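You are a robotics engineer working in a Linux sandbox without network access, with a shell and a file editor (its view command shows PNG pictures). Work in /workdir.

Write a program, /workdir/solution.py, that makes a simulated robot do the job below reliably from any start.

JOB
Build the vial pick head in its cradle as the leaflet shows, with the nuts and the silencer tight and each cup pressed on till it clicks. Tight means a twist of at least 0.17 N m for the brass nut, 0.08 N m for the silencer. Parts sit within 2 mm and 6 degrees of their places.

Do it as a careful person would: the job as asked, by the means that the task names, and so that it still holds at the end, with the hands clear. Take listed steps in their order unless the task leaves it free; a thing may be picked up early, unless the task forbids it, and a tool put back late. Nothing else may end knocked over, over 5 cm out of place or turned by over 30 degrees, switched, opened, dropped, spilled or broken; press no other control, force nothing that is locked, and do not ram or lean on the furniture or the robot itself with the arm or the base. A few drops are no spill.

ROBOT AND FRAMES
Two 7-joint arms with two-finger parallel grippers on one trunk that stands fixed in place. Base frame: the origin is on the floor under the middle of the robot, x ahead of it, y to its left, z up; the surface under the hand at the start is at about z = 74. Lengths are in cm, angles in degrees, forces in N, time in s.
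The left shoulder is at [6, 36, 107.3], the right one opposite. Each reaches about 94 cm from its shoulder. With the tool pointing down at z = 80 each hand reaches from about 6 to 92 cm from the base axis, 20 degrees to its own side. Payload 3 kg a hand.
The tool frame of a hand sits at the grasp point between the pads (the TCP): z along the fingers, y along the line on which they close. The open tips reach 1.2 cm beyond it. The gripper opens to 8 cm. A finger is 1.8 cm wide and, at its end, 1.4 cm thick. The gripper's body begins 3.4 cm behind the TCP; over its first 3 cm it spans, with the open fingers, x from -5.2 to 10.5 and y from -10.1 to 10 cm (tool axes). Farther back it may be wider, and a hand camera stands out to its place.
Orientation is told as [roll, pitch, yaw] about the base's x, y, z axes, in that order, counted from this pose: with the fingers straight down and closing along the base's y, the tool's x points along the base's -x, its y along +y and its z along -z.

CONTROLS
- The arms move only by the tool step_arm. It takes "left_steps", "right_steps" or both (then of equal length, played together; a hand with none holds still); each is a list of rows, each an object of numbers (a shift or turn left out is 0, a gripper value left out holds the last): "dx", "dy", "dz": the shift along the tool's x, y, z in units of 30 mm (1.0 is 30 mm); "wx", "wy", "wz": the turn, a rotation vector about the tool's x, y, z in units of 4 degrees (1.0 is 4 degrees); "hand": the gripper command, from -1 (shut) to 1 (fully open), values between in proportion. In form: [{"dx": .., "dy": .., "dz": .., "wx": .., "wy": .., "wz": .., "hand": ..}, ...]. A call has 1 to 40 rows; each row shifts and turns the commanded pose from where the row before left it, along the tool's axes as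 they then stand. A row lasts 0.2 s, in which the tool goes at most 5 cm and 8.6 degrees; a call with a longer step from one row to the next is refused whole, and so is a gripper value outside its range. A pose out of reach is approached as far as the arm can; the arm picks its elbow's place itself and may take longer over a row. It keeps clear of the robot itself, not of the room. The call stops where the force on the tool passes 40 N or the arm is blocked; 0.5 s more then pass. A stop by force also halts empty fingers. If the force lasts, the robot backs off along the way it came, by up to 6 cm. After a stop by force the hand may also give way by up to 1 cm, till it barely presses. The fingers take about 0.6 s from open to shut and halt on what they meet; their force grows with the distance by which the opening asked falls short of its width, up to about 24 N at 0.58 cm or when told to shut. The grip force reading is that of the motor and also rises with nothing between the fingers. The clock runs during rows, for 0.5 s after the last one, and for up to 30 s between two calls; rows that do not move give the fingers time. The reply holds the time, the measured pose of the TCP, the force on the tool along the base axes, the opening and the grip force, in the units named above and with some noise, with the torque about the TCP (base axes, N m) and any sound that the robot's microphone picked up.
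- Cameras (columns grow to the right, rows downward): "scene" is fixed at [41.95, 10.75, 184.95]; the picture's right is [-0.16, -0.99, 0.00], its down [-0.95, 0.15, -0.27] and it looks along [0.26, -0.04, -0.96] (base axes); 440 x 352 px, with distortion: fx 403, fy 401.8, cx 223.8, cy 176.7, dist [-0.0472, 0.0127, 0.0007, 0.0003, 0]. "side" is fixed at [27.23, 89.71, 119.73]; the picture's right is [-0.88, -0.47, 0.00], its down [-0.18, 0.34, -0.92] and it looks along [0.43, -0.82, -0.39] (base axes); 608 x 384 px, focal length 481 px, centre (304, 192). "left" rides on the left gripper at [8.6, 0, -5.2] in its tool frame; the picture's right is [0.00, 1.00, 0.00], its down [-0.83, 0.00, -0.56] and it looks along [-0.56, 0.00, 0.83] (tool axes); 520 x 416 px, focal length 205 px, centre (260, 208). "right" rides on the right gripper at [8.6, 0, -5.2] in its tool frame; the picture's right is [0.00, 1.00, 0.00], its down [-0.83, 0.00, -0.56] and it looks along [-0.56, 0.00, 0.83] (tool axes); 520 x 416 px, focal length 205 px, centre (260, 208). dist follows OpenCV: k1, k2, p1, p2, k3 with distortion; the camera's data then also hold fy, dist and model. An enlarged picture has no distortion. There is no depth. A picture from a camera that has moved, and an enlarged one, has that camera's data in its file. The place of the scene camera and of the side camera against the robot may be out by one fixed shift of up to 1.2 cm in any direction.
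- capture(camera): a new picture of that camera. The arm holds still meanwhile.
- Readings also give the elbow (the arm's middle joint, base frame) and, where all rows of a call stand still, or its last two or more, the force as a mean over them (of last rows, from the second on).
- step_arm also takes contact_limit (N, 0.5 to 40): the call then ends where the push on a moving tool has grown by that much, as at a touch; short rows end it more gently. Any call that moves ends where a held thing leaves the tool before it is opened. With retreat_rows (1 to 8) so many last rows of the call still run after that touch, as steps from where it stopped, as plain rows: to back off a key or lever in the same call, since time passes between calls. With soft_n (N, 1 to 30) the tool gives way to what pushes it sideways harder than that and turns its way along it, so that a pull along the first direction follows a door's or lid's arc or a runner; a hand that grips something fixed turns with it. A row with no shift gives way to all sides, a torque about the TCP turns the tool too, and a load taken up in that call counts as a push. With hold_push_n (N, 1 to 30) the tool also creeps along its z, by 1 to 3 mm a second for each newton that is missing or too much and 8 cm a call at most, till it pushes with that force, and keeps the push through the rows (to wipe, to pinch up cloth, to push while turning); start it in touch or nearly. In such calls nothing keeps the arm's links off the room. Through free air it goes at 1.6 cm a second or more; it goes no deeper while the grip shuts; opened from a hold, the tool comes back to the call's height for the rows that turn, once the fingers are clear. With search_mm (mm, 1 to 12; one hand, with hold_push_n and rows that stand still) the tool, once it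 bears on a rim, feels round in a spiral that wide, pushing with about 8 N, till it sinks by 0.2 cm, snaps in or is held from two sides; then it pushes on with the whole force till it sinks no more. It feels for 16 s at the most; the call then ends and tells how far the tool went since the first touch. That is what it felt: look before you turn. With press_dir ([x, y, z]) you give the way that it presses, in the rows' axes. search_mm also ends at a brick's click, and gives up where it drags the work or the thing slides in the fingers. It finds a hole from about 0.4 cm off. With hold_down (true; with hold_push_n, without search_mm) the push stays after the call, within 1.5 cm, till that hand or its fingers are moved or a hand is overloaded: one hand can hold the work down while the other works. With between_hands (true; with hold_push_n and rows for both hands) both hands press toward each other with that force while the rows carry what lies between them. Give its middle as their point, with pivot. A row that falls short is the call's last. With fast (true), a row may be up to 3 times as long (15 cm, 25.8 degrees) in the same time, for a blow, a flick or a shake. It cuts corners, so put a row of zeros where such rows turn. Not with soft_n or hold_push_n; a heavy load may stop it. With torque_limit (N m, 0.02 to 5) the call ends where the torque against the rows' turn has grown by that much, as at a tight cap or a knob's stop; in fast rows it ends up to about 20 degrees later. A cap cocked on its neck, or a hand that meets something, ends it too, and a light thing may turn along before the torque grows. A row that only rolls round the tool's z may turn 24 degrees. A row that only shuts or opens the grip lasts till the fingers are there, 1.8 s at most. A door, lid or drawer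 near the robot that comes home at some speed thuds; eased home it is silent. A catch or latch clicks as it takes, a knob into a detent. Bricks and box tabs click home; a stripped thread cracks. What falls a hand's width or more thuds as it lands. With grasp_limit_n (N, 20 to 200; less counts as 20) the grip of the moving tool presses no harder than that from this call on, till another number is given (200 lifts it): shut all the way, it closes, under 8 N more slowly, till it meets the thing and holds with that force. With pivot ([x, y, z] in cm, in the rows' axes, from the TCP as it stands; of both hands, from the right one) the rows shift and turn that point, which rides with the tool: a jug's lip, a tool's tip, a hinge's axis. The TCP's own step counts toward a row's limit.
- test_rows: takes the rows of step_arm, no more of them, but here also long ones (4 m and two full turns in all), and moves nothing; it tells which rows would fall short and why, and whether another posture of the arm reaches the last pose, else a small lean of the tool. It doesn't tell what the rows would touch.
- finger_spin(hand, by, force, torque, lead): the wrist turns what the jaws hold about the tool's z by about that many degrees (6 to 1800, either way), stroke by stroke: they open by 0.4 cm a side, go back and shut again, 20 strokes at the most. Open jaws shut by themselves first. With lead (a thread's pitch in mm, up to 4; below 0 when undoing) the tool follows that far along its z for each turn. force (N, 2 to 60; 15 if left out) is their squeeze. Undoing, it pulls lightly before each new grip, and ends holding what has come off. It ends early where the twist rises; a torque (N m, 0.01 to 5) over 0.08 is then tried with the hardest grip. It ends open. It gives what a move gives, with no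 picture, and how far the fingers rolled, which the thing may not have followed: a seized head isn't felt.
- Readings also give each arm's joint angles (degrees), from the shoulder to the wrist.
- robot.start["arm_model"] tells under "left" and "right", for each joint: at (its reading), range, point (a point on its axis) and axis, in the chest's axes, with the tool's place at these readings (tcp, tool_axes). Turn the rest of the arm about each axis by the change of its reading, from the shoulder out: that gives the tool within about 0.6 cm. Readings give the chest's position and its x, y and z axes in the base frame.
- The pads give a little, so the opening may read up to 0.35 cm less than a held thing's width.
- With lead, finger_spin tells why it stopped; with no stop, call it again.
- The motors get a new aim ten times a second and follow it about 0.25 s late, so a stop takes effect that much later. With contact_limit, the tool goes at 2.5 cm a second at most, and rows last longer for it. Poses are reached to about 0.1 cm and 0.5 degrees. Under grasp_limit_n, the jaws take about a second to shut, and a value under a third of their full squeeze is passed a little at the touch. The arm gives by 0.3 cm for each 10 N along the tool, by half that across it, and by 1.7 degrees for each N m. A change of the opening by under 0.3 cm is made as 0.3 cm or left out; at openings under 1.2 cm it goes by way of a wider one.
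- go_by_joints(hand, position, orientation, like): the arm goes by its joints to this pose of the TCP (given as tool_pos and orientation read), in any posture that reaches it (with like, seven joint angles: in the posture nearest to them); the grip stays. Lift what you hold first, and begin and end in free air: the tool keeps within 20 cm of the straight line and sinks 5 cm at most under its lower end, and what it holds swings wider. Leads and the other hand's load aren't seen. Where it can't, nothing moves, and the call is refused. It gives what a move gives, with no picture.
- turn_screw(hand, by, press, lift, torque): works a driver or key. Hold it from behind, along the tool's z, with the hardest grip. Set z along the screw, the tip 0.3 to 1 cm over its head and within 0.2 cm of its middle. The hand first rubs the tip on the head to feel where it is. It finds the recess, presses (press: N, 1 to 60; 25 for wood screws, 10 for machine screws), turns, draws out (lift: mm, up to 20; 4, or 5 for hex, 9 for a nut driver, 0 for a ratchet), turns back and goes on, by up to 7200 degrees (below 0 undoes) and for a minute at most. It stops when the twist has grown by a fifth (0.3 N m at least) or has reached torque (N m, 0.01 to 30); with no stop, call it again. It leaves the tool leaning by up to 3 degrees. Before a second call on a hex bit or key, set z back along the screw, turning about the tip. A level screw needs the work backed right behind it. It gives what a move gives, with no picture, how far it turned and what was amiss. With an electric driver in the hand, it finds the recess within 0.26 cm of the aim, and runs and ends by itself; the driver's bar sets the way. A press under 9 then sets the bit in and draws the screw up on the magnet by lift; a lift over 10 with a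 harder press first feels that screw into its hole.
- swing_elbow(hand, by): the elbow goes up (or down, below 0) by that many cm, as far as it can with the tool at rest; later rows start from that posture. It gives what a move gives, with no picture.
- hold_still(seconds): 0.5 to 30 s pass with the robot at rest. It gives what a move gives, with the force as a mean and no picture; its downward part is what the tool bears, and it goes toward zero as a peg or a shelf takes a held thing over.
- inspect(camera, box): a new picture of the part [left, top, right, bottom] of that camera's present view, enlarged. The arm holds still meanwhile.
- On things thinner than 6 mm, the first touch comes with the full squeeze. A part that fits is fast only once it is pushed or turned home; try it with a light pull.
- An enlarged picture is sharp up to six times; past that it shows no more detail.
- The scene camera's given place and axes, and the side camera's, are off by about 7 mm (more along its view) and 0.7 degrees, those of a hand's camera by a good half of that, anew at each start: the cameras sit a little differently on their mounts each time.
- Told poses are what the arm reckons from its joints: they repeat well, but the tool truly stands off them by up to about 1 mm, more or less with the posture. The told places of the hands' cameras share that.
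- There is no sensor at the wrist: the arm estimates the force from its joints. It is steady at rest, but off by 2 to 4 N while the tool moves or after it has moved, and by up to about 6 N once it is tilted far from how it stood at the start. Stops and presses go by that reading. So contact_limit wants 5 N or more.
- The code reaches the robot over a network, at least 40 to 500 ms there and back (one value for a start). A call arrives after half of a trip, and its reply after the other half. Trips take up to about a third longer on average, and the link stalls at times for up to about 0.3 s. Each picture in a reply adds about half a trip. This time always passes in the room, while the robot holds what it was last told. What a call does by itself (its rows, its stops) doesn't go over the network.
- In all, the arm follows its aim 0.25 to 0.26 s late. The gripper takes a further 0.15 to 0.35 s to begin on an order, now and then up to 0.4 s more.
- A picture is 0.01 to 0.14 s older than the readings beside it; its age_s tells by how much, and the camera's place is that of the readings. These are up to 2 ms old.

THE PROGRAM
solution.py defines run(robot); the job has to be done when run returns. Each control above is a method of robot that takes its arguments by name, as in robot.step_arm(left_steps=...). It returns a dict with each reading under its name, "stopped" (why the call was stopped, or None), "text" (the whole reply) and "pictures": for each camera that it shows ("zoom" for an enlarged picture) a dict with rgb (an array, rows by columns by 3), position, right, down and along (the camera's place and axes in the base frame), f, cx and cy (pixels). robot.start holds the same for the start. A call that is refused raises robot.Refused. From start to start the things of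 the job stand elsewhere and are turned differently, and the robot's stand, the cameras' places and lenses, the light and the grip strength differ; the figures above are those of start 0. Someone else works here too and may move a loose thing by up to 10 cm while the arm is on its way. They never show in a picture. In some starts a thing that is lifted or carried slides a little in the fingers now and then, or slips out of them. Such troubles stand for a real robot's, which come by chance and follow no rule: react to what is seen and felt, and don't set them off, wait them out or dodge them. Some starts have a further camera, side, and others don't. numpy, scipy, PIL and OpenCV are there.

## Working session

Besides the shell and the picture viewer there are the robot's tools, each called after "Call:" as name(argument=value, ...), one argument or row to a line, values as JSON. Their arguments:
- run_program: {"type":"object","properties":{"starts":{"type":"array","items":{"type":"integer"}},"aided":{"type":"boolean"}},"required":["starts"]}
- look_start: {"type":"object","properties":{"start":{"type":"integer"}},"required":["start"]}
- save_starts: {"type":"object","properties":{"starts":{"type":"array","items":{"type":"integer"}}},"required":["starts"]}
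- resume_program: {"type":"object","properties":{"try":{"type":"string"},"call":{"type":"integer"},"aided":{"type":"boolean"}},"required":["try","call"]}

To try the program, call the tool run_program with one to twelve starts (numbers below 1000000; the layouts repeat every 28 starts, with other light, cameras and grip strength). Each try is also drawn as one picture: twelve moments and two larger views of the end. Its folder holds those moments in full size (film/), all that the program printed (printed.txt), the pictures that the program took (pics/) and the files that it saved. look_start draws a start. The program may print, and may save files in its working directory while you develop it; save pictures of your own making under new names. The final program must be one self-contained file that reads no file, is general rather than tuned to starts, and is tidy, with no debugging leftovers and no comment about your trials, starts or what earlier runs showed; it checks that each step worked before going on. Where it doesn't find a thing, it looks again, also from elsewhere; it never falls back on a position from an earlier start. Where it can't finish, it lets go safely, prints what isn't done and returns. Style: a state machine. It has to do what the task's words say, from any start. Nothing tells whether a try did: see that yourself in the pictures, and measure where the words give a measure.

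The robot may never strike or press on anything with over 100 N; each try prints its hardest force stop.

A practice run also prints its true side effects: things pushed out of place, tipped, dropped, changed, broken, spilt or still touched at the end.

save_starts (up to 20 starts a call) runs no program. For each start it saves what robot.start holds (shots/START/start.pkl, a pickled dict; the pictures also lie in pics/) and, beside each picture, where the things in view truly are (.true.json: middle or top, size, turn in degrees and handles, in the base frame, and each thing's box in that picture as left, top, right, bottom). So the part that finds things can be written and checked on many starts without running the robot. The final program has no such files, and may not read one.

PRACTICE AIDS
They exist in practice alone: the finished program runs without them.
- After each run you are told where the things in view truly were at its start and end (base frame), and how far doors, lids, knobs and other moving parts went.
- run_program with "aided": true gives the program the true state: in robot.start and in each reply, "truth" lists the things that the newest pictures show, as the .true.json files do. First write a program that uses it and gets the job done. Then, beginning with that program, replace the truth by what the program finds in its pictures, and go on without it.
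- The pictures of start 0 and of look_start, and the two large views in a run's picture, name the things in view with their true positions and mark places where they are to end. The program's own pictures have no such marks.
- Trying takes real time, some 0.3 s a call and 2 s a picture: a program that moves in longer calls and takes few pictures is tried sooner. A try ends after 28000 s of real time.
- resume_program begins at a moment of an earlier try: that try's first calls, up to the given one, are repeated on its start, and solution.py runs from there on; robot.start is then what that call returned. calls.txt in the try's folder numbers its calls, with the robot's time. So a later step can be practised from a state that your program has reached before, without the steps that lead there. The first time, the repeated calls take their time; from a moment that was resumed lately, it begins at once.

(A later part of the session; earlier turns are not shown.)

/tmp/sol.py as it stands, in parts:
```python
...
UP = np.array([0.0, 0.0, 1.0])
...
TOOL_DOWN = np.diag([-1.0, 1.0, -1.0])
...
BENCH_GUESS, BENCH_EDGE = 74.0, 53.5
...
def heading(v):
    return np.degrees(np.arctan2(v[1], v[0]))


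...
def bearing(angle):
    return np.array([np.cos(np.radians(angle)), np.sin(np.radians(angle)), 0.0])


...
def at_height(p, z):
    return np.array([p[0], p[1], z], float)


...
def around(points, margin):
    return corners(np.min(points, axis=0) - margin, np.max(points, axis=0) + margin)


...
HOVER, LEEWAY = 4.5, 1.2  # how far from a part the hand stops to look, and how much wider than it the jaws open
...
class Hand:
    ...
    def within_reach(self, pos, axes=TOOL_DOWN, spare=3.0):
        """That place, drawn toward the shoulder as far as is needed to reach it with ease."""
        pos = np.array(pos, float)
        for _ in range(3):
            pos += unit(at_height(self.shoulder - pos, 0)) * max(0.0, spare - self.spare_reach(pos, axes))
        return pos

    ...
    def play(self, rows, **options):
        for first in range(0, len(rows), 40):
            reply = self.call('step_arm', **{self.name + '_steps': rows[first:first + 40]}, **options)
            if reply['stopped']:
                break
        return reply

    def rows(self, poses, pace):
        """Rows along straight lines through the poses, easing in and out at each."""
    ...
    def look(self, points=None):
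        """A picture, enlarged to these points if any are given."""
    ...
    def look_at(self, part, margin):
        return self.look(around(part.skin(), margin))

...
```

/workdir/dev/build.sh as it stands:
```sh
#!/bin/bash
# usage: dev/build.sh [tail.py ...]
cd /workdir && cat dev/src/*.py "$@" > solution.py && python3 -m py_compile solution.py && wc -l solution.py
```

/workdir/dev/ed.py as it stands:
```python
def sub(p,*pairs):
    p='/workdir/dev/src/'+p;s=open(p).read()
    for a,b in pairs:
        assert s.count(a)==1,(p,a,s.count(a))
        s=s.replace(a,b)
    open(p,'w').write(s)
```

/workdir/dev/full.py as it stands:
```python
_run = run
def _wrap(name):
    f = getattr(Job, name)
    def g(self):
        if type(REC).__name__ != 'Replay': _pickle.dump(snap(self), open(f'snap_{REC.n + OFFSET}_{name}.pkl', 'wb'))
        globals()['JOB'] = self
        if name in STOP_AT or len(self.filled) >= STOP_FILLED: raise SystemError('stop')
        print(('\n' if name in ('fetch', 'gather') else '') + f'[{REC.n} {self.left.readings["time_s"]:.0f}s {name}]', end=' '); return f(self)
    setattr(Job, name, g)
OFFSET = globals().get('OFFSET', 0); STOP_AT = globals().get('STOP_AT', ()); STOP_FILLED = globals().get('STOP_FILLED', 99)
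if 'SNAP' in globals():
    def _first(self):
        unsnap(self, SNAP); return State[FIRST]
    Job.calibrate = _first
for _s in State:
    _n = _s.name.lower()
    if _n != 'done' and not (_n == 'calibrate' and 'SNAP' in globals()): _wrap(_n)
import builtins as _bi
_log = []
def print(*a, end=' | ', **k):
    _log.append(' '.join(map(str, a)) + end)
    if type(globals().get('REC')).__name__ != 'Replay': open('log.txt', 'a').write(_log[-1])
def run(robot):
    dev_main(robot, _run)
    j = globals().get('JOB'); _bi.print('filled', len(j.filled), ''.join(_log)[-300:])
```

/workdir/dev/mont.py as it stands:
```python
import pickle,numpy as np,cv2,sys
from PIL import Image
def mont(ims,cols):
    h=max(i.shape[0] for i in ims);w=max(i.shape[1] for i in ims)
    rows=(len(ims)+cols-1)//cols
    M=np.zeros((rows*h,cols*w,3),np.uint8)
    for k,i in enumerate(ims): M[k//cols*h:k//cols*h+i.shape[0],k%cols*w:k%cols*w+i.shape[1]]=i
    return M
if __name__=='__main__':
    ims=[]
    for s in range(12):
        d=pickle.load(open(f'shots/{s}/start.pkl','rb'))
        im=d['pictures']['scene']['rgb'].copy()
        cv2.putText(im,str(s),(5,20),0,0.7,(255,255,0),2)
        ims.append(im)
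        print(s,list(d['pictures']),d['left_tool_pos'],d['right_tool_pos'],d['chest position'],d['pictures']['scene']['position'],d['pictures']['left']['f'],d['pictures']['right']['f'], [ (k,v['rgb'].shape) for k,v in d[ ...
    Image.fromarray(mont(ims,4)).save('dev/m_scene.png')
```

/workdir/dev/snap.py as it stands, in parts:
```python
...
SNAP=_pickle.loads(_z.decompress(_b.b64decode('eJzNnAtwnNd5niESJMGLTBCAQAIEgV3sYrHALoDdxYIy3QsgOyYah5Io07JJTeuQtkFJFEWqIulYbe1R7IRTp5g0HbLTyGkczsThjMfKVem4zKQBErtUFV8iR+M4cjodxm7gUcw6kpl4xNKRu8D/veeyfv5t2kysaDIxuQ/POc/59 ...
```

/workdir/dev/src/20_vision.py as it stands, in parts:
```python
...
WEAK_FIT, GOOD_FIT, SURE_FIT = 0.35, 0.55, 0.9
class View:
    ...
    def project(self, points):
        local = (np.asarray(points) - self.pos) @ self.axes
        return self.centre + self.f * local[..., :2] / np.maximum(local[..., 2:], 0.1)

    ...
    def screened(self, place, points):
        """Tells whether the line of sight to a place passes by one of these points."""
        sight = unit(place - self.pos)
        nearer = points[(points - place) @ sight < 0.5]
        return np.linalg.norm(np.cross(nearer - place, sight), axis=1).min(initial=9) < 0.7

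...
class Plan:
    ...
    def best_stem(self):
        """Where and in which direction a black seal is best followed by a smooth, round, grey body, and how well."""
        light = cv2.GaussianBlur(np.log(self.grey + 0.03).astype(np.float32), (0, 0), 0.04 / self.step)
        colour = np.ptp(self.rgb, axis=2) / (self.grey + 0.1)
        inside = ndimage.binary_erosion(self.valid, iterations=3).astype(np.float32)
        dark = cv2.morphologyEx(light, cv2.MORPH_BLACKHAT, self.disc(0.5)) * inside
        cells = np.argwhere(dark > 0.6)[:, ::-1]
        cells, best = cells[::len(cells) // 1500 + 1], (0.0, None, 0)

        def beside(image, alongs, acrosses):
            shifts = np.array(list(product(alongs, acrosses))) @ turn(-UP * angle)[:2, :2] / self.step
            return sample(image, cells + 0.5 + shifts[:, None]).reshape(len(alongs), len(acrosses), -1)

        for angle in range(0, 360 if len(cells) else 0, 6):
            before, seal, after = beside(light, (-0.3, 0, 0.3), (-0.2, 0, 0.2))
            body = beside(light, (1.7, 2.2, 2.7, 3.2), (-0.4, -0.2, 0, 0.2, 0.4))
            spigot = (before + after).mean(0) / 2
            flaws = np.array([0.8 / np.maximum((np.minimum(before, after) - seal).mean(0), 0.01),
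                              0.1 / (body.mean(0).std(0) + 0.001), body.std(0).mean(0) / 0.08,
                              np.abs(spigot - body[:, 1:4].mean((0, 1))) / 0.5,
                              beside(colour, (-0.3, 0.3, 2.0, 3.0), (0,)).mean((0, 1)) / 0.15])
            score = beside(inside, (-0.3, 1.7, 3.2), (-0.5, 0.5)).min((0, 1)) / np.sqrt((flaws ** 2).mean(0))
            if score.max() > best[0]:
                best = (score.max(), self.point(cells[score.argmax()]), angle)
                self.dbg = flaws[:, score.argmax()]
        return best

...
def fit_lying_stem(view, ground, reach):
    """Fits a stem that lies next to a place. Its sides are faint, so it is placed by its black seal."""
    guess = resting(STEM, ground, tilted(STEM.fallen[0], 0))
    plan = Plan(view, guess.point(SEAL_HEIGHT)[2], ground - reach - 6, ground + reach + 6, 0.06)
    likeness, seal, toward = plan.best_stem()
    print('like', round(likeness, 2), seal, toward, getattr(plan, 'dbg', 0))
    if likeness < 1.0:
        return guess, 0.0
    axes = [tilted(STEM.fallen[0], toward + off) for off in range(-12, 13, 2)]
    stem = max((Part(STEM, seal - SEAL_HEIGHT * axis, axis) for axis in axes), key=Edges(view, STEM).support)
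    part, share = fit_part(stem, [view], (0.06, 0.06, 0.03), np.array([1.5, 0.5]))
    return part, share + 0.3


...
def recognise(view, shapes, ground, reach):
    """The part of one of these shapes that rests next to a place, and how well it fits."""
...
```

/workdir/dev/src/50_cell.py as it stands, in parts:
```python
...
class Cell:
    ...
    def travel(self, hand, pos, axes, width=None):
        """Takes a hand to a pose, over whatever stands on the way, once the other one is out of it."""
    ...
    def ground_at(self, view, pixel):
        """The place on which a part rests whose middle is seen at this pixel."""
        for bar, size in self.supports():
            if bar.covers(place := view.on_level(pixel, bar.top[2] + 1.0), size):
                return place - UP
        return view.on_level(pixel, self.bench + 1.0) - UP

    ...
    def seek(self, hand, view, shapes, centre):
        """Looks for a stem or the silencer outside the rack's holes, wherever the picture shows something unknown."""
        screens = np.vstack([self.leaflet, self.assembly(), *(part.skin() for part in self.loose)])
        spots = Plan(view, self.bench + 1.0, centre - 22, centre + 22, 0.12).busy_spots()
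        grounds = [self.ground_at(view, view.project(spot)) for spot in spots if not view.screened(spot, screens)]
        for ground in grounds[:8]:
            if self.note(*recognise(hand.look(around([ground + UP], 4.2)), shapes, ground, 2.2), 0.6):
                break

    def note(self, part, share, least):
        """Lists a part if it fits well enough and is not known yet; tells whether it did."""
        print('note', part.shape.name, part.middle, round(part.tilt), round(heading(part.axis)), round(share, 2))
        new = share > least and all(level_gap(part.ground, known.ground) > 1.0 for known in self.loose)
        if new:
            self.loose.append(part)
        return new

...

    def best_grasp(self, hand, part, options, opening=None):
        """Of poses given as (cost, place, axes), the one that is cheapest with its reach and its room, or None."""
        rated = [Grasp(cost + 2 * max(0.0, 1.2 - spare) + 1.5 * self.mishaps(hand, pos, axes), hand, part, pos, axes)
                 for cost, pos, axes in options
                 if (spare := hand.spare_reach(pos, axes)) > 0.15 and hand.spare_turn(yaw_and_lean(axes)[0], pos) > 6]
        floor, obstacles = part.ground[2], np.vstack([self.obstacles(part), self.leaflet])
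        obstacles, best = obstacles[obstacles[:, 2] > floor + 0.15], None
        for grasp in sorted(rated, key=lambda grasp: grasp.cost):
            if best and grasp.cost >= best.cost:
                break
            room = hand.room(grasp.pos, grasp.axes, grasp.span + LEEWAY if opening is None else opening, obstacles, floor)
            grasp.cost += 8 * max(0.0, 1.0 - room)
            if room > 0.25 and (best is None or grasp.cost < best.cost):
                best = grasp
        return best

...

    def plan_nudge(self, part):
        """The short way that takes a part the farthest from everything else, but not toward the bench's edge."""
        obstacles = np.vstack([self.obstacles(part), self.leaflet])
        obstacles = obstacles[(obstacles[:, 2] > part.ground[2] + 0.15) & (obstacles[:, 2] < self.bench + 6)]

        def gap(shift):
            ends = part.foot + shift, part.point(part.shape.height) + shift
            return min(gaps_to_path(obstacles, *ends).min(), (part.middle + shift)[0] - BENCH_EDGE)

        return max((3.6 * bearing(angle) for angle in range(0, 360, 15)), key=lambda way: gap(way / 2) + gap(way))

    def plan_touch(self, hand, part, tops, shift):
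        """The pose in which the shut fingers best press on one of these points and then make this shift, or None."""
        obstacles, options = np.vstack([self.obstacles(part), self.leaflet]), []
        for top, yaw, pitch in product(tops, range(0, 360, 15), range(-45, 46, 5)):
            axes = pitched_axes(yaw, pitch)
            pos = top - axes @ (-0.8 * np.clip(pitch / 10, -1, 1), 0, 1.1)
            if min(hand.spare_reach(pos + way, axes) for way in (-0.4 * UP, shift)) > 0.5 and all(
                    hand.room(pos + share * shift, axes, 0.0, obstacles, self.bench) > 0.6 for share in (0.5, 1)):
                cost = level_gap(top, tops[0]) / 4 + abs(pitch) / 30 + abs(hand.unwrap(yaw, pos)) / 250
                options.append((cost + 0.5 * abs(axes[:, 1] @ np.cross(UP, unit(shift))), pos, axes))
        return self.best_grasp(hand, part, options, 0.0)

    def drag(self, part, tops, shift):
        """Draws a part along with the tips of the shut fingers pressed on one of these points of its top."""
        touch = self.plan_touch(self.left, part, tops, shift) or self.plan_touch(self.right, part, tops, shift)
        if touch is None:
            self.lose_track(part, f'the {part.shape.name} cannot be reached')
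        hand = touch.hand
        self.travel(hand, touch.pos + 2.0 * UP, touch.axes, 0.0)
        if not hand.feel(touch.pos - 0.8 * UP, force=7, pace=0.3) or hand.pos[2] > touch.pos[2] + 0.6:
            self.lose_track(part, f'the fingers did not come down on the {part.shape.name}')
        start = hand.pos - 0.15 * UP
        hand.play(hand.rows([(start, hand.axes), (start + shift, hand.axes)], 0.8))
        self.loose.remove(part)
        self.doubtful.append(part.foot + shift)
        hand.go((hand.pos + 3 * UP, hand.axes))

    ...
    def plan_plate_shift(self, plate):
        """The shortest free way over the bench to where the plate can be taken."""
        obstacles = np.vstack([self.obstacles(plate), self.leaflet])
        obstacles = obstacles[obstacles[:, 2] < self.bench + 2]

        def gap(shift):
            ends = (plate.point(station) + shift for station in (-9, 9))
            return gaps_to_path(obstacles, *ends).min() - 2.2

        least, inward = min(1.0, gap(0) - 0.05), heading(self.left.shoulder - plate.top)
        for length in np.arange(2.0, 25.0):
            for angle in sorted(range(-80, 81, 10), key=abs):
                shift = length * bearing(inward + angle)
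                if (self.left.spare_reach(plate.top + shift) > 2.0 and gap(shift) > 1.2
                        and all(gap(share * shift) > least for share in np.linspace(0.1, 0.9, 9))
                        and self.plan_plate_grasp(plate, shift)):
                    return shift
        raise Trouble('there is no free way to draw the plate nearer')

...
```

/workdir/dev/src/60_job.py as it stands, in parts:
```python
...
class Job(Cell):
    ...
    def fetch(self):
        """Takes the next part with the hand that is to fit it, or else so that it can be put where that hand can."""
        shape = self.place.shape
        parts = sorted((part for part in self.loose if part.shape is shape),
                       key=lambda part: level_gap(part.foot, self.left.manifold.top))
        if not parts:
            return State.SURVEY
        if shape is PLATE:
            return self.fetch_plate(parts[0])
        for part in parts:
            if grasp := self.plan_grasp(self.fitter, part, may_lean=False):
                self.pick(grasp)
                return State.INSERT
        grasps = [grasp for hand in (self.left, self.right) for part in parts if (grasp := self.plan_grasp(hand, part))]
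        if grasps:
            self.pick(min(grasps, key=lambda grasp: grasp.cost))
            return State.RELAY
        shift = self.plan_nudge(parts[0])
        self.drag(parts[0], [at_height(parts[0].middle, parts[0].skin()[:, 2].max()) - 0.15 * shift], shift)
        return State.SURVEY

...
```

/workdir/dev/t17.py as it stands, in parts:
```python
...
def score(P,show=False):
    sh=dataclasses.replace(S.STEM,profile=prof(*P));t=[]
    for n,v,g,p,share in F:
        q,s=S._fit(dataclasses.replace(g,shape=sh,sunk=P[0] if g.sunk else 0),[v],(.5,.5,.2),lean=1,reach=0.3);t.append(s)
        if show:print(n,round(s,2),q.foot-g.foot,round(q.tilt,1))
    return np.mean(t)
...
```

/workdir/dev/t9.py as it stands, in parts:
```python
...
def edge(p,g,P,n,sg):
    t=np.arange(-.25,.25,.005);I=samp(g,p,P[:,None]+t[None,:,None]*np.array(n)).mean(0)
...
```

```bash
cd /workdir/dev; python3 - <<'E'
from ed import sub
sub('20_vision.py',
("""                self.dbg = flaws[:, score.argmax()]
""",""),
("""    print('like', round(likeness, 2), seal, toward, getattr(plan, 'dbg', 0))
    if likeness < 1.0:""","""    if likeness < 1.9:"""))
sub('50_cell.py',
("""        grounds = [self.ground_at(view, view.project(spot)) for spot in spots if not view.screened(spot, screens)]
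        for ground in grounds[:8]:
            if self.note(*recognise(hand.look(around([ground + UP], 4.2)), shapes, ground, 2.2), 0.6):
                break
""","""        grounds = [self.ground_at(view, view.project(spot)) for spot in spots
                   if spot[0] > BENCH_EDGE and not view.screened(spot, screens)]
        fits = [recognise(hand.look(around([ground + UP], 4.2)), shapes, ground, 2.2) for ground in grounds[:8]]
        for part, share in sorted(fits, key=lambda fit: -fit[1])[:3]:
            print('seek', part.shape.name, part.middle, round(part.tilt), round(share, 2))
            if share > WEAK_FIT + 0.1:
                self.travel(hand, hand.within_reach(part.ground + (6, 0, 13)), TOOL_DOWN, 8.0)
                if self.note(*recognise(hand.look_at(part, 2.0), [part.shape], part.ground, 1.2), 0.72):
                    break
"""),
("""    def best_grasp(self, hand, part, options, opening=None):
        \"\"\"Of poses given as (cost, place, axes), the one that is cheapest with its reach and its room, or None.\"\"\"
""","""    def in_the_way(self, part, z):
        \"\"\"Points on everything but this part that reach above height z.\"\"\"
        points = np.vstack([self.obstacles(part), self.leaflet])
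        return points[points[:, 2] > z]

    def best_grasp(self, hand, part, options, on_top=False):
        \"\"\"Of poses given as (cost, place, axes), the one that is cheapest with its reach and its room, or None.\"\"\"
"""),
("""        floor, obstacles = part.ground[2], np.vstack([self.obstacles(part), self.leaflet])
        obstacles, best = obstacles[obstacles[:, 2] > floor + 0.15], None
""","""        floor, best = part.ground[2], None
        obstacles = self.in_the_way(part, part.skin()[:, 2].max() - 0.1 if on_top else floor + 0.15)
"""),
("""grasp.span + LEEWAY if opening is None else opening, obstacles, floor)""","""0.0 if on_top else grasp.span + LEEWAY, obstacles, floor)"""),
("""    def plan_nudge(self, part):
        \"\"\"The short way that takes a part the farthest from everything else, but not toward the bench's edge.\"\"\"
        obstacles = np.vstack([self.obstacles(part), self.leaflet])
        obstacles = obstacles[(obstacles[:, 2] > part.ground[2] + 0.15) & (obstacles[:, 2] < self.bench + 6)]
""","""    def nudge(self, part):
        \"\"\"Rolls or draws a part a short way, away from everything else and from the bench's edge.\"\"\"
        obstacles, skin = self.in_the_way(part, part.ground[2] + 0.15), part.skin()
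        obstacles = obstacles[obstacles[:, 2] < self.bench + 6]
"""),
("""        return max((3.6 * bearing(angle) for angle in range(0, 360, 15)), key=lambda way: gap(way / 2) + gap(way))
""","""        angles = range(0, 360, 15) if abs(part.axis[2]) > 0.9 else heading(part.axis) + np.array([90, -90])
        way = max(map(bearing, angles), key=lambda way: gap(way) + gap(2.5 * way))
        top = skin[skin[:, 2] > skin[:, 2].max() - 0.05].mean(0)
        self.drag(part, [top - back * way for back in (0.7, 0.2, -0.3)], 4.0 * way)
"""),
("""        obstacles, options = np.vstack([self.obstacles(part), self.leaflet]), []
        for top, yaw""","""        obstacles, options = self.in_the_way(part, tops[0][2] - 0.1), []
        for top, yaw"""),
("""        return self.best_grasp(hand, part, options, 0.0)""","""        return self.best_grasp(hand, part, options, on_top=True)"""),
("""        start = hand.pos - 0.15 * UP
        hand.play(hand.rows([(start, hand.axes), (start + shift, hand.axes)], 0.8))""",
"""        start = hand.pos - 0.2 * UP
        hand.play(hand.rows([(start, hand.axes), (start + shift, hand.axes)], 0.6))"""),
("""        obstacles = np.vstack([self.obstacles(plate), self.leaflet])
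        obstacles = obstacles[obstacles[:, 2] < self.bench + 2]""","""        obstacles = self.in_the_way(plate, 0.0)
        obstacles = obstacles[obstacles[:, 2] < self.bench + 2]"""),
)
sub('60_job.py',
("""        shift = self.plan_nudge(parts[0])
        self.drag(parts[0], [at_height(parts[0].middle, parts[0].skin()[:, 2].max()) - 0.15 * shift], shift)
""","""        self.nudge(parts[0])
"""))
s=open('full.py').read()
s=s.replace("if name in STOP_AT or len(self.filled) >= STOP_FILLED:","if name in STOP_AT or len(self.filled) >= STOP_FILLED or REC.n > MAX_CALLS:").replace("OFFSET = globals()","MAX_CALLS = globals().get('MAX_CALLS', 1100); OFFSET = globals()")
open('full.py','w').write(s)
E
cat rec.py; cat x7.py; cat mksnap.py; cat drop.py | head -40; head -c 600 ../runs/022_start7/log.txt
```

```text
# ================= dev only
import pickle as _pickle, time as _time, traceback as _tb
np.set_printoptions(precision=2, suppress=True, linewidth=200)
class Rec:
    def __init__(s, robot):
        s.robot = robot; s.Refused = robot.Refused; s.start = robot.start; s.cost = {}; s.n = 0; s.truth = robot.start.get('truth')
        s.f = open('rec.pkl', 'wb'); s.put('start', {}, robot.start)
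    def put(s, name, kw, r):
        if isinstance(r, dict):
            r = dict(r)
            r['pictures'] = {k: dict(v, rgb=cv2.imencode('.png', np.asarray(v['rgb']))[1]) for k, v in (r.get('pictures') or {}).items()}
            if r.get('truth'): s.truth = r['truth']
        _pickle.dump((name, kw, r), s.f); s.f.flush()
    def __getattr__(s, name):
        def f(**kw):
            s.n += 1; t = _time.time()
            try: r = getattr(s.robot, name)(**kw)
            except s.robot.Refused as e:
                s.put(name, kw, str(e)); raise
            c = s.cost.setdefault(name, [0, 0]); c[0] += 1; c[1] += _time.time() - t
            s.put(name, kw, r); return r
        return f
def dev_main(robot, body):
    r = robot if type(robot).__name__ == 'Replay' else Rec(robot)
    globals()["REC"] = r; t = _time.process_time()
    try: body(r)
    except Exception: print(_tb.format_exc()[-1500:])
    print('calls', r.n, 'cpu %.0f' % (_time.process_time() - t), {k: (v[0], round(v[1])) for k, v in r.__dict__.get('cost', {}).items()})
_fit = fit_part
FITS = []
def fit_part(guess, views, *a, **k):
    p, share = _fit(guess, views, *a, **k); FITS.append((REC.n, views[-1], guess, p, share)); return p, share
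def _plain(o):
    if isinstance(o, Shape): return ('Shape', o.name.upper().split()[-1])
    if isinstance(o, (Part, Bar, Place)): return (type(o).__name__, {k: _plain(v) for k, v in o.__dict__.items()})
    if isinstance(o, list): return [_plain(v) for v in o]
    if isinstance(o, tuple): o = np.array(o)
    if isinstance(o, np.ndarray): return ('A', np.round(o, 4).tolist() if o.size < 100 else np.round(o, 1).tolist())
    return o.item() if isinstance(o, np.generic) else o
def _rich(o):
    if isinstance(o, list): return [_rich(v) for v in o]
    if not isinstance(o, tuple): return o
    if o[0] == 'Shape': return globals()[o[1]]
    if o[0] == 'A': return np.array(o[1], float) if len(o[1]) else np.empty((0, 3))
    return globals()[o[0]](**{k: _rich(v) for k, v in o[1].items()})
def snap(c):
    d = {k: _plain(v) for k, v in c.__dict__.items() if k not in ('left', 'right', 'aim', 'failed_aims')}
    for h in (c.left, c.right): d[h.name] = {k: _plain(getattr(h, k)) for k in ('mount', 'manifold', 'held', 'span')}
    return d
def unsnap(c, d):
    for k, v in d.items():
        if k in ('left', 'right'):
            for a, b in v.items(): setattr(getattr(c, k), a, _rich(b))
        else: setattr(c, k, _rich(v))

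SNAP['left']['held'] = None; SNAP['troubles'] = 0; FIRST = 'SURVEY'; OFFSET = 403; STOP_FILLED = 5
import sys,glob,pickle,zlib,base64,os
f=sorted(glob.glob(f'/workdir/runs/{sys.argv[1]}*/snap_{sys.argv[2]}*.pkl'));assert len(f)==1,f
d=pickle.load(open(f[0],'rb'));print(f[0]);_,n,state=os.path.basename(f[0])[:-4].split('_',2)
open('/workdir/dev/snap.py','w').write("import zlib as _z, base64 as _b\nOFFSET=%s;FIRST=%r\nSNAP=_pickle.loads(_z.decompress(_b.b64decode(%r)))\n"%(n,state.upper(),base64.b64encode(zlib.compress(pickle.dumps(d))).decode()))

def _exp(self):
    L, R = self.left, self.right
    rng = np.random.default_rng(1)
    def truth():
        print('TRUTH', [(t.get('name'), np.round(t['centre'], 1).tolist(), t.get('tilt'), t.get('yaw')) for t in REC.truth if t.get('tilt', 0) > 5])
    def first(shape, hand):
        for part in sorted((p for p in self.loose if p.shape is shape), key=lambda p: -p.foot[1]):
            axes = self.plan_grasp(hand, part, 0)
            if axes is not None:
                self.pick(hand, part, axes); return
    # 1. can a stem stand?
    first(STEM, L); self.put_down(L); stood = self.loose[-1]
    L.settle(); seen, share = fit_part(stood, [L.look_at(stood, 1.0)], (1, 1, 0.03), reach=0.8); print('stood', seen.foot - stood.foot, share)
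    def drop(shape, spot, yaw, pitch, height):
        first(shape, L)
        axes = tool_axes(yaw) @ turn([0, pitch, 0])
        pos = np.array([spot[0], spot[1], self.bench + height])
        self.travel(L, pos, axes)
        L.grip(5.0); L.held = None; L.call('hold_still', seconds=3); print(shape.name, L.sounds); L.sounds = ''
        L.look()
    drop(STEM, (68, 22), -60, 0, 9)
    drop(SILENCER, (72, 31), -60, 0, 9)
    drop(NUT, (75, 39), -90, 15, 8)
    drop(CUP, (70, 46), -40, 35, 6)
    drop(SPACER, (77, 50), -120, 35, 6)
    for place in ((72, 28, 74), (72, 44, 74), (66, 10, 74)):
        self.overlook(L, np.array(place, float))
    truth()
    r = REC.test_rows(left_steps=[{'dz': -3.0}, {'wy': 10.0}, {'dx': -30.0}])
    print({k: v for k, v in r.items() if k not in ('pictures', 'truth')})
    return State.DONE
Job.fetch = _exp

[0 1010s fetch] hold [-0.01 -0.01  0.02] 112.2 0.83 | note nut [58.31 16.09 75.  ] 68 -18 0.87 | 
RIGHT nut [('left', np.float64(9.9), (np.float64(71.9070587759699), array([0., 0., 0.]))), ('right', np.float64(9.9), (np.float64(71.9070587759699), array([0., 0., 0.])))] | pick nut 67 0.97 | 17 release [ 0. 90.  0.] | hold [ 0.11  0.02 -0.47] 93.2 0.99 | note nut [58.02 17.55 75.17] 91 -40 0.93 | note spacer [68.11  6.54 74.97] 0 95 0.56 | 
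RIGHT nut [('left', np.float64(6.2), (np.float64(-40.36906641900277), array([31.09, 36.57, -0.  ]))), ('right', np.float64(6.3), (np.float64(-40.36906641900
```

```bash
cd /workdir; python3 dev/mksnap.py 022_start7 357_fetch; cat > dev/x7.py <<'E'

SNAP['left']['held'] = None; SNAP['troubles'] = 0; FIRST = 'SURVEY'; OFFSET = 403; STOP_FILLED = 5; MAX_CALLS = 220
E
dev/build.sh dev/rec.py dev/snap.py dev/x7.py dev/full.py
```

```text
/workdir/runs/022_start7/snap_357_fetch.pkl
2007 solution.py
```

Call:
resume_program(
  try="022_start7",
  call=403,
  aided=true,
)

```text
start 7: the program ran to its end; ended at 1470 s after 163 calls; force stops 0; side effects: none; picture: runs/027_start7/film.png
truly, at the start (base frame, cm): red keeper plate middle [88.5, 35.2, 74.5], turned -94.0 degrees; cup stem middle [61.9, 40.2, 77.1], turned -90.0 degrees; yellow spacer middle [57.4, -1.5, 74.9], turned -122.0 degrees; cup stem middle [61.9, 36.4, 77.1], turned -90.0 degrees; yellow spacer middle [75.7, -14.6, 74.9], turned -113.0 degrees; cup stem middle [61.9, 32.6, 77.1], turned -90.0 degrees; yellow spacer middle [63.3, -21.3, 74.9], turned -94.0 degrees; cup stem middle [62.0, 28.8, 77.1], turned -90.0 degrees; yellow spacer middle [58.9, -19.7, 74.9], turned -80.0 degrees; cup stem middle [62.0, 25.0, 77.1], turned -90.0 degrees; yellow spacer middle [57.8, -24.1, 74.9], turned -66.0 degrees; silencer middle [61.9, 44.0, 77.1], turned -90.0 degrees; suction cup middle [62.0, -13.2, 75.0], turned -64.0 degrees; suction cup middle [65.7, -12.0, 75.0], turned -105.0 degrees; suction cup middle [69.9, -13.3, 75.0], turned -67.0 degrees; suction cup middle [74.5, -24.3, 75.0], turned -69.0 degrees
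truly, at the end (base frame, cm): red keeper plate middle [88.5, 35.2, 74.5], turned -94.0 degrees; cup stem middle [77.0, 9.4, 79.9], turned -120.0 degrees; yellow spacer middle [57.4, -1.5, 74.9], turned -122.0 degrees; cup stem middle [77.0, 17.0, 79.9], turned 81.0 degrees; yellow spacer middle [66.6, 2.0, 74.9], turned -113.0 degrees; cup stem middle [77.0, 14.4, 79.9], turned -129.0 degrees; yellow spacer middle [68.1, 6.5, 74.9], turned -94.0 degrees; cup stem middle [77.0, 12.0, 79.9], turned -129.0 degrees; yellow spacer middle [58.9, -19.7, 74.9], turned -80.0 degrees; cup stem middle [77.0, 6.9, 79.9], turned -129.0 degrees; yellow spacer middle [80.6, 56.1, 74.9], turned 64.0 degrees; silencer middle [63.5, 8.1, 76.1], turned -169.0 degrees; suction cup middle [62.0, -13.2, 75.0], turned -64.0 degrees; suction cup middle [65.7, -12.0, 75.0], turned -105.0 degrees; suction cup middle [62.1, 3.5, 75.0], turned -65.0 degrees; suction cup middle [59.0, 9.5, 75.0], turned -68.0 degrees
filled 5 d) >= STOP_FILLED or REC.n > MAX_CALLS: raise SystemError('stop')
                                                                                ^^^^^^^^^^^^^^^^^^^^^^^^^
SystemError: stop
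 | calls 163 cpu 48 {'step_arm': (96, 260), 'capture': (7, 8), 'inspect': (47, 57), 'hold_still': (13, 14)} |
```

```bash
cd /workdir; cut -c1-1500 runs/027_start7/log.txt | tail -12
```

```text
    try: body(r)
         ~~~~^^^
  File "solution.py", line 1921, in run
    state = job.step(state)
  File "solution.py", line 1620, in step
    return getattr(self, state.name.lower())()
           ~~~~~~~~~~~~~~~~~~~~~~~~~~~~~~~~~^^
  File "solution.py", line 1989, in g
    if name in STOP_AT or len(self.filled) >= STOP_FILLED or REC.n > MAX_CALLS: raise SystemError('stop')
                                                                                ^^^^^^^^^^^^^^^^^^^^^^^^^
SystemError: stop
 | calls 163 cpu 48 {'step_arm': (96, 260), 'capture': (7, 8), 'inspect': (47, 57), 'hold_still': (13, 14)} | 
```

```bash
cd /workdir; head -n 10 runs/027_start7/log.txt | tail -n 5| cut -c1-1500; cd dev; python3 rp.py 027_start7 -n 65-163 -c 7 -s 0.42
```

```text
[50 1223s fetch] pick stem 0 0.83 | [56 1235s insert] hold [-0.   -0.01  0.03] 0.5 0.82 | mouth [-0.02 -0.02  0.  ] | short 0.01 | [63 1250s confirm] confirm stem -2.5 [-0.01 -0.02 -0.02] 0.87 | 
[64 1250s fetch] [68 1267s survey] seek stem [68.99 25.41 74.86] 96 0.76 | note stem [69.23 25.24 74.86] 96 71 0.83 | 
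[82 1288s gather] 
[82 1288s fetch] pick stem 97 1.1 | [88 1301s relay] hold [-0.07 -0.05 -0.16] 90.1 0.63 | [95 1320s survey] seek stem [63.46 -5.27 74.87] 97 0.67 | note stem [63.66 -5.7  74.86] 97 -126 0.99 | 
[106 1343s gather] 
[70, 71, 72, 73, 74, 75, 76, 77, 78, 79, 80, 82, 85, 90, 91, 98, 99, 100, 101, 102, 103, 104, 106, 110, 115, 116, 123, 124, 125, 126, 127, 128, 129, 131, 135, 141, 142, 149, 155, 163]
```

View /workdir/dev/m.png

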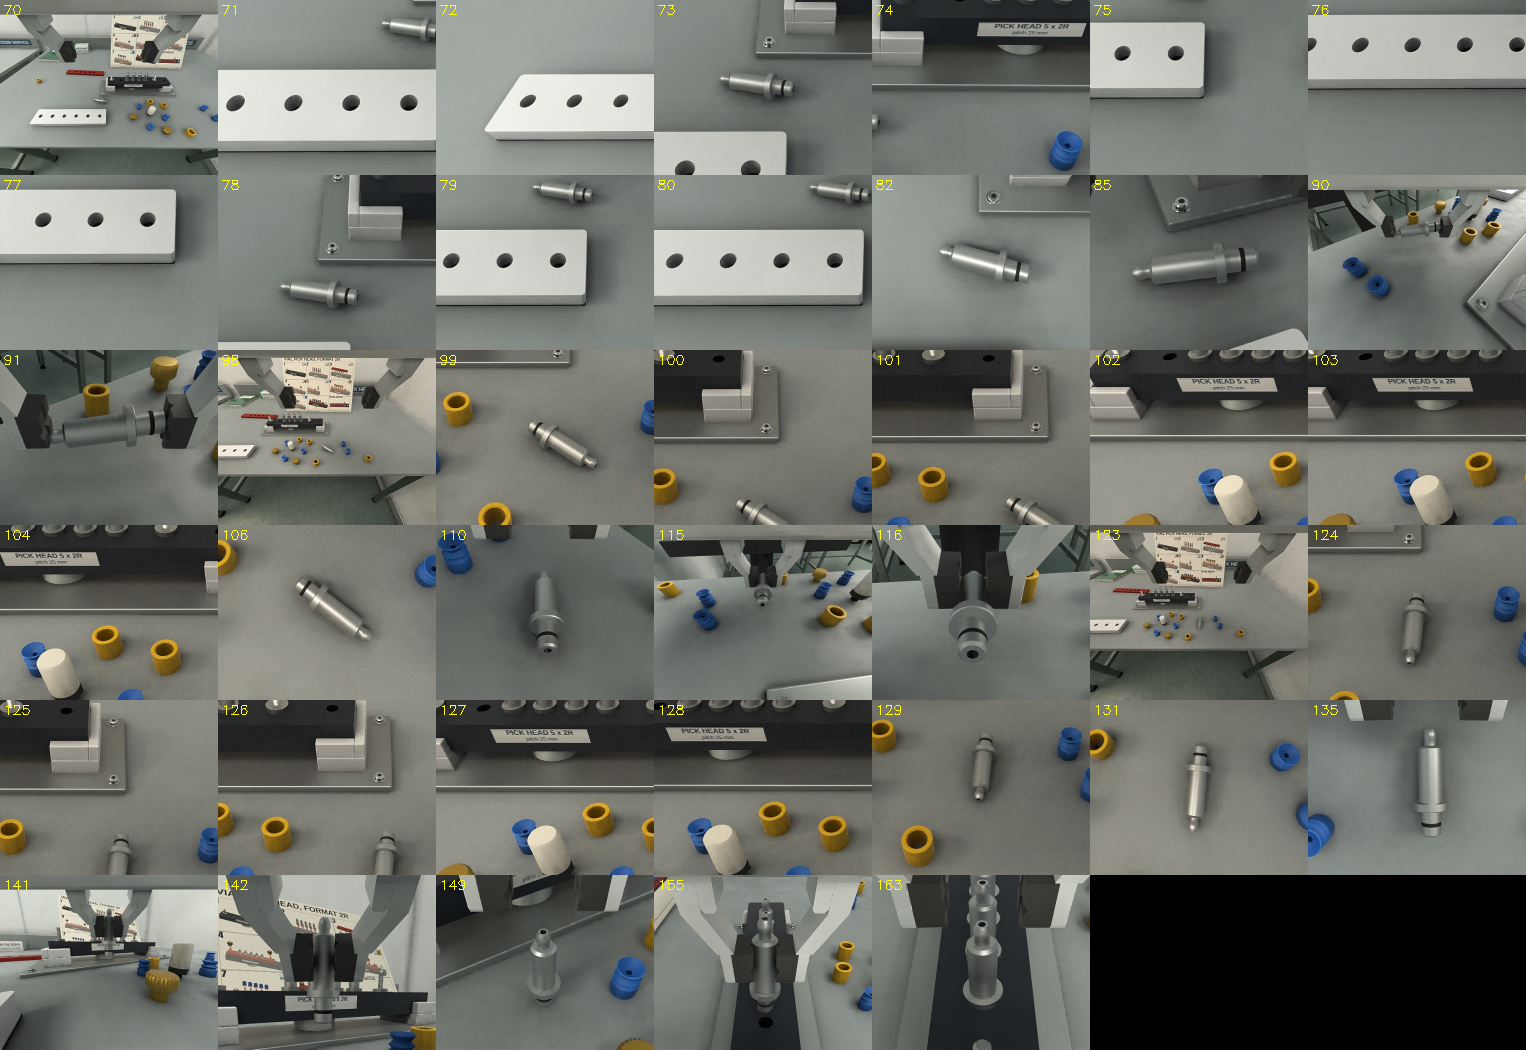

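```bash
cd /workdir; rm -rf /tmp/src_v5; cp -r dev/src /tmp/src_v5; dev/build.sh dev/rec.py dev/full.py
```

```text
2002 solution.py
```

Call:
run_program(
  starts=[2,6,9,11],
  aided=true,
)

```text
start 2: the program ran to its end; ended at 1430 s after 526 calls; force stops 2, the hardest at 40 N; side effects: none; picture: runs/028_start2/film.png
truly, at the start (base frame, cm): red keeper plate middle [91.9, 39.1, 74.5], turned -75.0 degrees; cup stem middle [61.4, 47.8, 77.1], turned -86.0 degrees; yellow spacer middle [65.7, 0.4, 74.9], turned -107.0 degrees; cup stem middle [61.6, 44.0, 77.1], turned -86.0 degrees; yellow spacer middle [74.8, -20.4, 74.9], turned -71.0 degrees; cup stem middle [61.9, 40.2, 77.1], turned -86.0 degrees; yellow spacer middle [64.7, -12.6, 74.9], turned -87.0 degrees; cup stem middle [62.2, 36.4, 77.1], turned -86.0 degrees; yellow spacer middle [63.8, -26.9, 74.9], turned -77.0 degrees; cup stem middle [62.4, 32.6, 77.1], turned -86.0 degrees; yellow spacer middle [60.4, -35.0, 74.9], turned -67.0 degrees; silencer middle [61.1, 51.6, 77.1], turned -86.0 degrees; suction cup middle [59.7, -6.0, 75.0], turned -76.0 degrees; suction cup middle [59.7, -17.7, 75.0], turned -60.0 degrees; suction cup middle [65.8, -22.2, 75.0], turned -75.0 degrees; suction cup middle [73.5, -25.4, 75.0], turned -108.0 degrees
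truly, at the end (base frame, cm): red keeper plate middle [77.0, 11.9, 79.5], turned -90.0 degrees; cup stem middle [77.0, 16.9, 79.9], turned -125.0 degrees; yellow spacer middle [77.0, 11.9, 80.9], turned -167.0 degrees; cup stem middle [77.0, 14.4, 79.9], turned -125.0 degrees; yellow spacer middle [77.1, 14.4, 80.9], turned -81.0 degrees; cup stem middle [77.0, 11.9, 79.9], turned -125.0 degrees; yellow spacer middle [77.1, 16.9, 80.9], turned -117.0 degrees; cup stem middle [77.0, 9.4, 79.9], turned -125.0 degrees; yellow spacer middle [77.0, 9.4, 80.9], turned -166.0 degrees; cup stem middle [77.0, 6.9, 79.9], turned -125.0 degrees; yellow spacer middle [77.0, 6.9, 80.9], turned -137.0 degrees; silencer middle [77.0, -1.5, 80.0], turned -37.0 degrees; suction cup middle [77.0, 14.4, 82.8], turned -99.0 degrees; suction cup middle [77.0, 16.9, 82.8], turned -90.0 degrees; suction cup middle [77.0, 9.4, 82.8], turned -162.0 degrees; suction cup middle [77.0, 11.9, 82.8], turned -130.0 degrees
filled 19 ssed [ 0.11 -0.02  1.27] [-8.5, 0.1, 19.8] snap | [524 1425s confirm] confirm cup -5.0 [ 0.02 -0.01  0.03] 0.99 | [525 1425s finish] 19 of 19 parts are fitted. | calls 526 cpu 45 {'step_arm': (340, 1074), 'capture': (12, 18), 'hold_still': (62, 85), 'inspect': (103, 120), 'finger_spin': (9, 860)} |

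start 6: the program ran to its end; ended at 1318 s after 538 calls; force stops 0; side effects: none; picture: runs/028_start6/film.png
truly, at the start (base frame, cm): red keeper plate middle [76.9, 39.0, 74.5], turned -90.0 degrees; cup stem middle [67.1, 47.8, 77.1], turned -88.0 degrees; yellow spacer middle [58.3, 0.5, 74.9], turned -64.0 degrees; cup stem middle [67.2, 44.0, 77.1], turned -88.0 degrees; yellow spacer middle [57.8, -4.5, 74.9], turned -63.0 degrees; cup stem middle [67.3, 40.2, 77.1], turned -88.0 degrees; yellow spacer middle [59.9, -21.6, 74.9], turned -83.0 degrees; cup stem middle [67.5, 36.5, 77.1], turned -88.0 degrees; yellow spacer middle [65.2, -26.3, 74.9], turned -119.0 degrees; cup stem middle [67.6, 32.7, 77.1], turned -88.0 degrees; yellow spacer middle [74.9, -23.8, 74.9], turned -129.0 degrees; silencer middle [66.9, 51.6, 77.1], turned -88.0 degrees; suction cup middle [72.3, -12.6, 75.0], turned -71.0 degrees; suction cup middle [78.7, -17.6, 75.0], turned -94.0 degrees; suction cup middle [58.9, -13.4, 75.0], turned -61.0 degrees; suction cup middle [70.4, -25.7, 75.0], turned -104.0 degrees
truly, at the end (base frame, cm): red keeper plate middle [77.0, 12.0, 79.5], turned -90.0 degrees; cup stem middle [77.0, 17.0, 79.9], turned -126.0 degrees; yellow spacer middle [77.0, 14.5, 80.9], turned -64.0 degrees; cup stem middle [77.0, 14.5, 79.9], turned -127.0 degrees; yellow spacer middle [77.0, 17.0, 80.9], turned -93.0 degrees; cup stem middle [77.0, 12.0, 79.9], turned -128.0 degrees; yellow spacer middle [77.0, 9.4, 80.9], turned -113.0 degrees; cup stem middle [77.0, 9.5, 79.9], turned -127.0 degrees; yellow spacer middle [77.0, 7.0, 80.9], turned 130.0 degrees; cup stem middle [77.0, 7.0, 79.9], turned -128.0 degrees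; yellow spacer middle [77.0, 12.0, 80.9], turned -159.0 degrees; silencer middle [77.0, -1.4, 80.0], turned -38.0 degrees; suction cup middle [77.0, 9.5, 82.8], turned -130.0 degrees; suction cup middle [77.0, 12.0, 82.8], turned -101.0 degrees; suction cup middle [77.0, 17.0, 82.8], turned -92.0 degrees; suction cup middle [77.0, 7.0, 82.8], turned -139.0 degrees
filled 19 ssed [ 0.13 -0.02  1.24] [-4.3, 3.9, 21.7] snap | [536 1314s confirm] confirm cup -5.0 [ 0.02  0.02 -0.04] 0.95 | [537 1314s finish] 19 of 19 parts are fitted. | calls 538 cpu 47 {'step_arm': (344, 1015), 'capture': (13, 17), 'hold_still': (64, 72), 'inspect': (108, 103), 'finger_spin': (9, 831)} |

start 9: the program ran to its end; ended at 1575 s after 586 calls; force stops 0; side effects: none; picture: runs/028_start9/film.png
truly, at the start (base frame, cm): red keeper plate middle [92.2, 39.7, 74.5], turned -121.0 degrees; cup stem middle [71.7, 51.5, 77.1], turned -84.0 degrees; yellow spacer middle [57.2, -1.7, 74.9], turned -100.0 degrees; cup stem middle [72.1, 47.8, 77.1], turned -84.0 degrees; yellow spacer middle [74.7, -18.2, 74.9], turned -66.0 degrees; cup stem middle [72.4, 44.0, 77.1], turned -84.0 degrees; yellow spacer middle [63.3, -11.0, 74.9], turned -68.0 degrees; cup stem middle [72.8, 40.2, 77.1], turned -84.0 degrees; yellow spacer middle [60.8, -18.1, 74.9], turned -77.0 degrees; cup stem middle [73.2, 36.4, 77.1], turned -84.0 degrees; yellow spacer middle [63.0, -22.0, 74.9], turned -76.0 degrees; silencer middle [71.3, 55.3, 77.1], turned -84.0 degrees; suction cup middle [64.8, 2.2, 75.0], turned -82.0 degrees; suction cup middle [68.3, -13.9, 75.0], turned -102.0 degrees; suction cup middle [78.7, -22.5, 75.0], turned -59.0 degrees; suction cup middle [76.2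, -28.3, 75.0], turned -116.0 degrees
truly, at the end (base frame, cm): red keeper plate middle [77.0, 12.0, 79.5], turned -90.0 degrees; cup stem middle [77.0, 17.0, 79.9], turned -123.0 degrees; yellow spacer middle [77.0, 12.0, 80.9], turned -130.0 degrees; cup stem middle [77.0, 14.5, 79.9], turned -134.0 degrees; yellow spacer middle [77.0, 9.5, 80.9], turned -54.0 degrees; cup stem middle [77.0, 12.0, 79.9], turned -135.0 degrees; yellow spacer middle [77.0, 14.5, 80.9], turned -97.0 degrees; cup stem middle [77.0, 9.5, 79.9], turned -134.0 degrees; yellow spacer middle [77.0, 17.0, 80.9], turned -107.0 degrees; cup stem middle [77.0, 7.0, 79.9], turned -134.0 degrees; yellow spacer middle [77.0, 7.0, 80.9], turned 174.0 degrees; silencer middle [77.0, -1.4, 80.0], turned -15.0 degrees; suction cup middle [77.0, 12.0, 82.8], turned -128.0 degrees; suction cup middle [77.0, 9.5, 82.8], turned -78.0 degrees; suction cup middle [77.0, 14.5, 82.8], turned -70.0 degrees; suction cup middle [77.0, 17.0, 82.8], turned -146.0 degrees
filled 19 sed [ 0.1  -0.08  1.23] [-7.9, 1.6, 24.1] snap | [584 1570s confirm] confirm cup -5.0 [ 0.02 -0.01  0.04] 0.95 | [585 1570s finish] 19 of 19 parts are fitted. | calls 586 cpu 55 {'step_arm': (358, 1173), 'capture': (17, 26), 'hold_still': (80, 104), 'inspect': (123, 156), 'finger_spin': (8, 807)} |

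start 11: the program ran to its end; ended at 1427 s after 534 calls; force stops 0; side effects: none; picture: runs/028_start11/film.png
truly, at the start (base frame, cm): red keeper plate middle [76.8, 38.0, 74.5], turned -52.0 degrees; cup stem middle [59.9, 41.0, 77.1], turned -74.0 degrees; yellow spacer middle [62.0, -12.7, 74.9], turned -77.0 degrees; cup stem middle [60.9, 37.4, 77.1], turned -74.0 degrees; yellow spacer middle [58.8, -7.6, 74.9], turned -99.0 degrees; cup stem middle [62.0, 33.7, 77.1], turned -74.0 degrees; yellow spacer middle [63.3, -20.3, 74.9], turned -88.0 degrees; cup stem middle [63.0, 30.1, 77.1], turned -74.0 degrees; yellow spacer middle [58.3, -22.3, 74.9], turned -95.0 degrees; cup stem middle [64.0, 26.4, 77.1], turned -74.0 degrees; yellow spacer middle [73.6, -29.6, 74.9], turned -61.0 degrees; silencer middle [58.8, 44.7, 77.1], turned -74.0 degrees; suction cup middle [82.2, -14.8, 75.0], turned -58.0 degrees; suction cup middle [61.4, -16.8, 75.0], turned -72.0 degrees; suction cup middle [71.8, -16.9, 75.0], turned -90.0 degrees; suction cup middle [64.5, -25.1, 75.0], turned -128.0 degrees
truly, at the end (base frame, cm): red keeper plate middle [77.0, 11.9, 79.5], turned -90.0 degrees; cup stem middle [77.0, 16.9, 79.9], turned -123.0 degrees; yellow spacer middle [77.0, 14.4, 80.9], turned -109.0 degrees; cup stem middle [77.0, 14.4, 79.9], turned -131.0 degrees; yellow spacer middle [77.0, 11.9, 80.9], turned -129.0 degrees; cup stem middle [77.0, 11.9, 79.9], turned -132.0 degrees; yellow spacer middle [77.0, 9.4, 80.9], turned -116.0 degrees; cup stem middle [77.0, 9.4, 79.9], turned -132.0 degrees; yellow spacer middle [77.0, 16.9, 80.9], turned -125.0 degrees; cup stem middle [77.0, 6.9, 79.9], turned -132.0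 degrees; yellow spacer middle [77.0, 6.9, 80.9], turned -150.0 degrees; silencer middle [77.0, -1.4, 80.0], turned -15.0 degrees; suction cup middle [77.0, 9.4, 82.8], turned -88.0 degrees; suction cup middle [77.0, 16.9, 82.8], turned -101.0 degrees; suction cup middle [77.0, 11.9, 82.8], turned -121.0 degrees; suction cup middle [77.0, 6.9, 82.8], turned 157.0 degrees
filled 19 ssed [ 0.06 -0.02  1.31] [-7.1, 5.2, 23.1] snap | [532 1423s confirm] confirm cup -5.0 [ 0.02 -0.    0.02] 0.9 | [533 1423s finish] 19 of 19 parts are fitted. | calls 534 cpu 44 {'step_arm': (338, 1020), 'capture': (13, 16), 'hold_still': (67, 77), 'inspect': (106, 98), 'finger_spin': (10, 1144)} |
```

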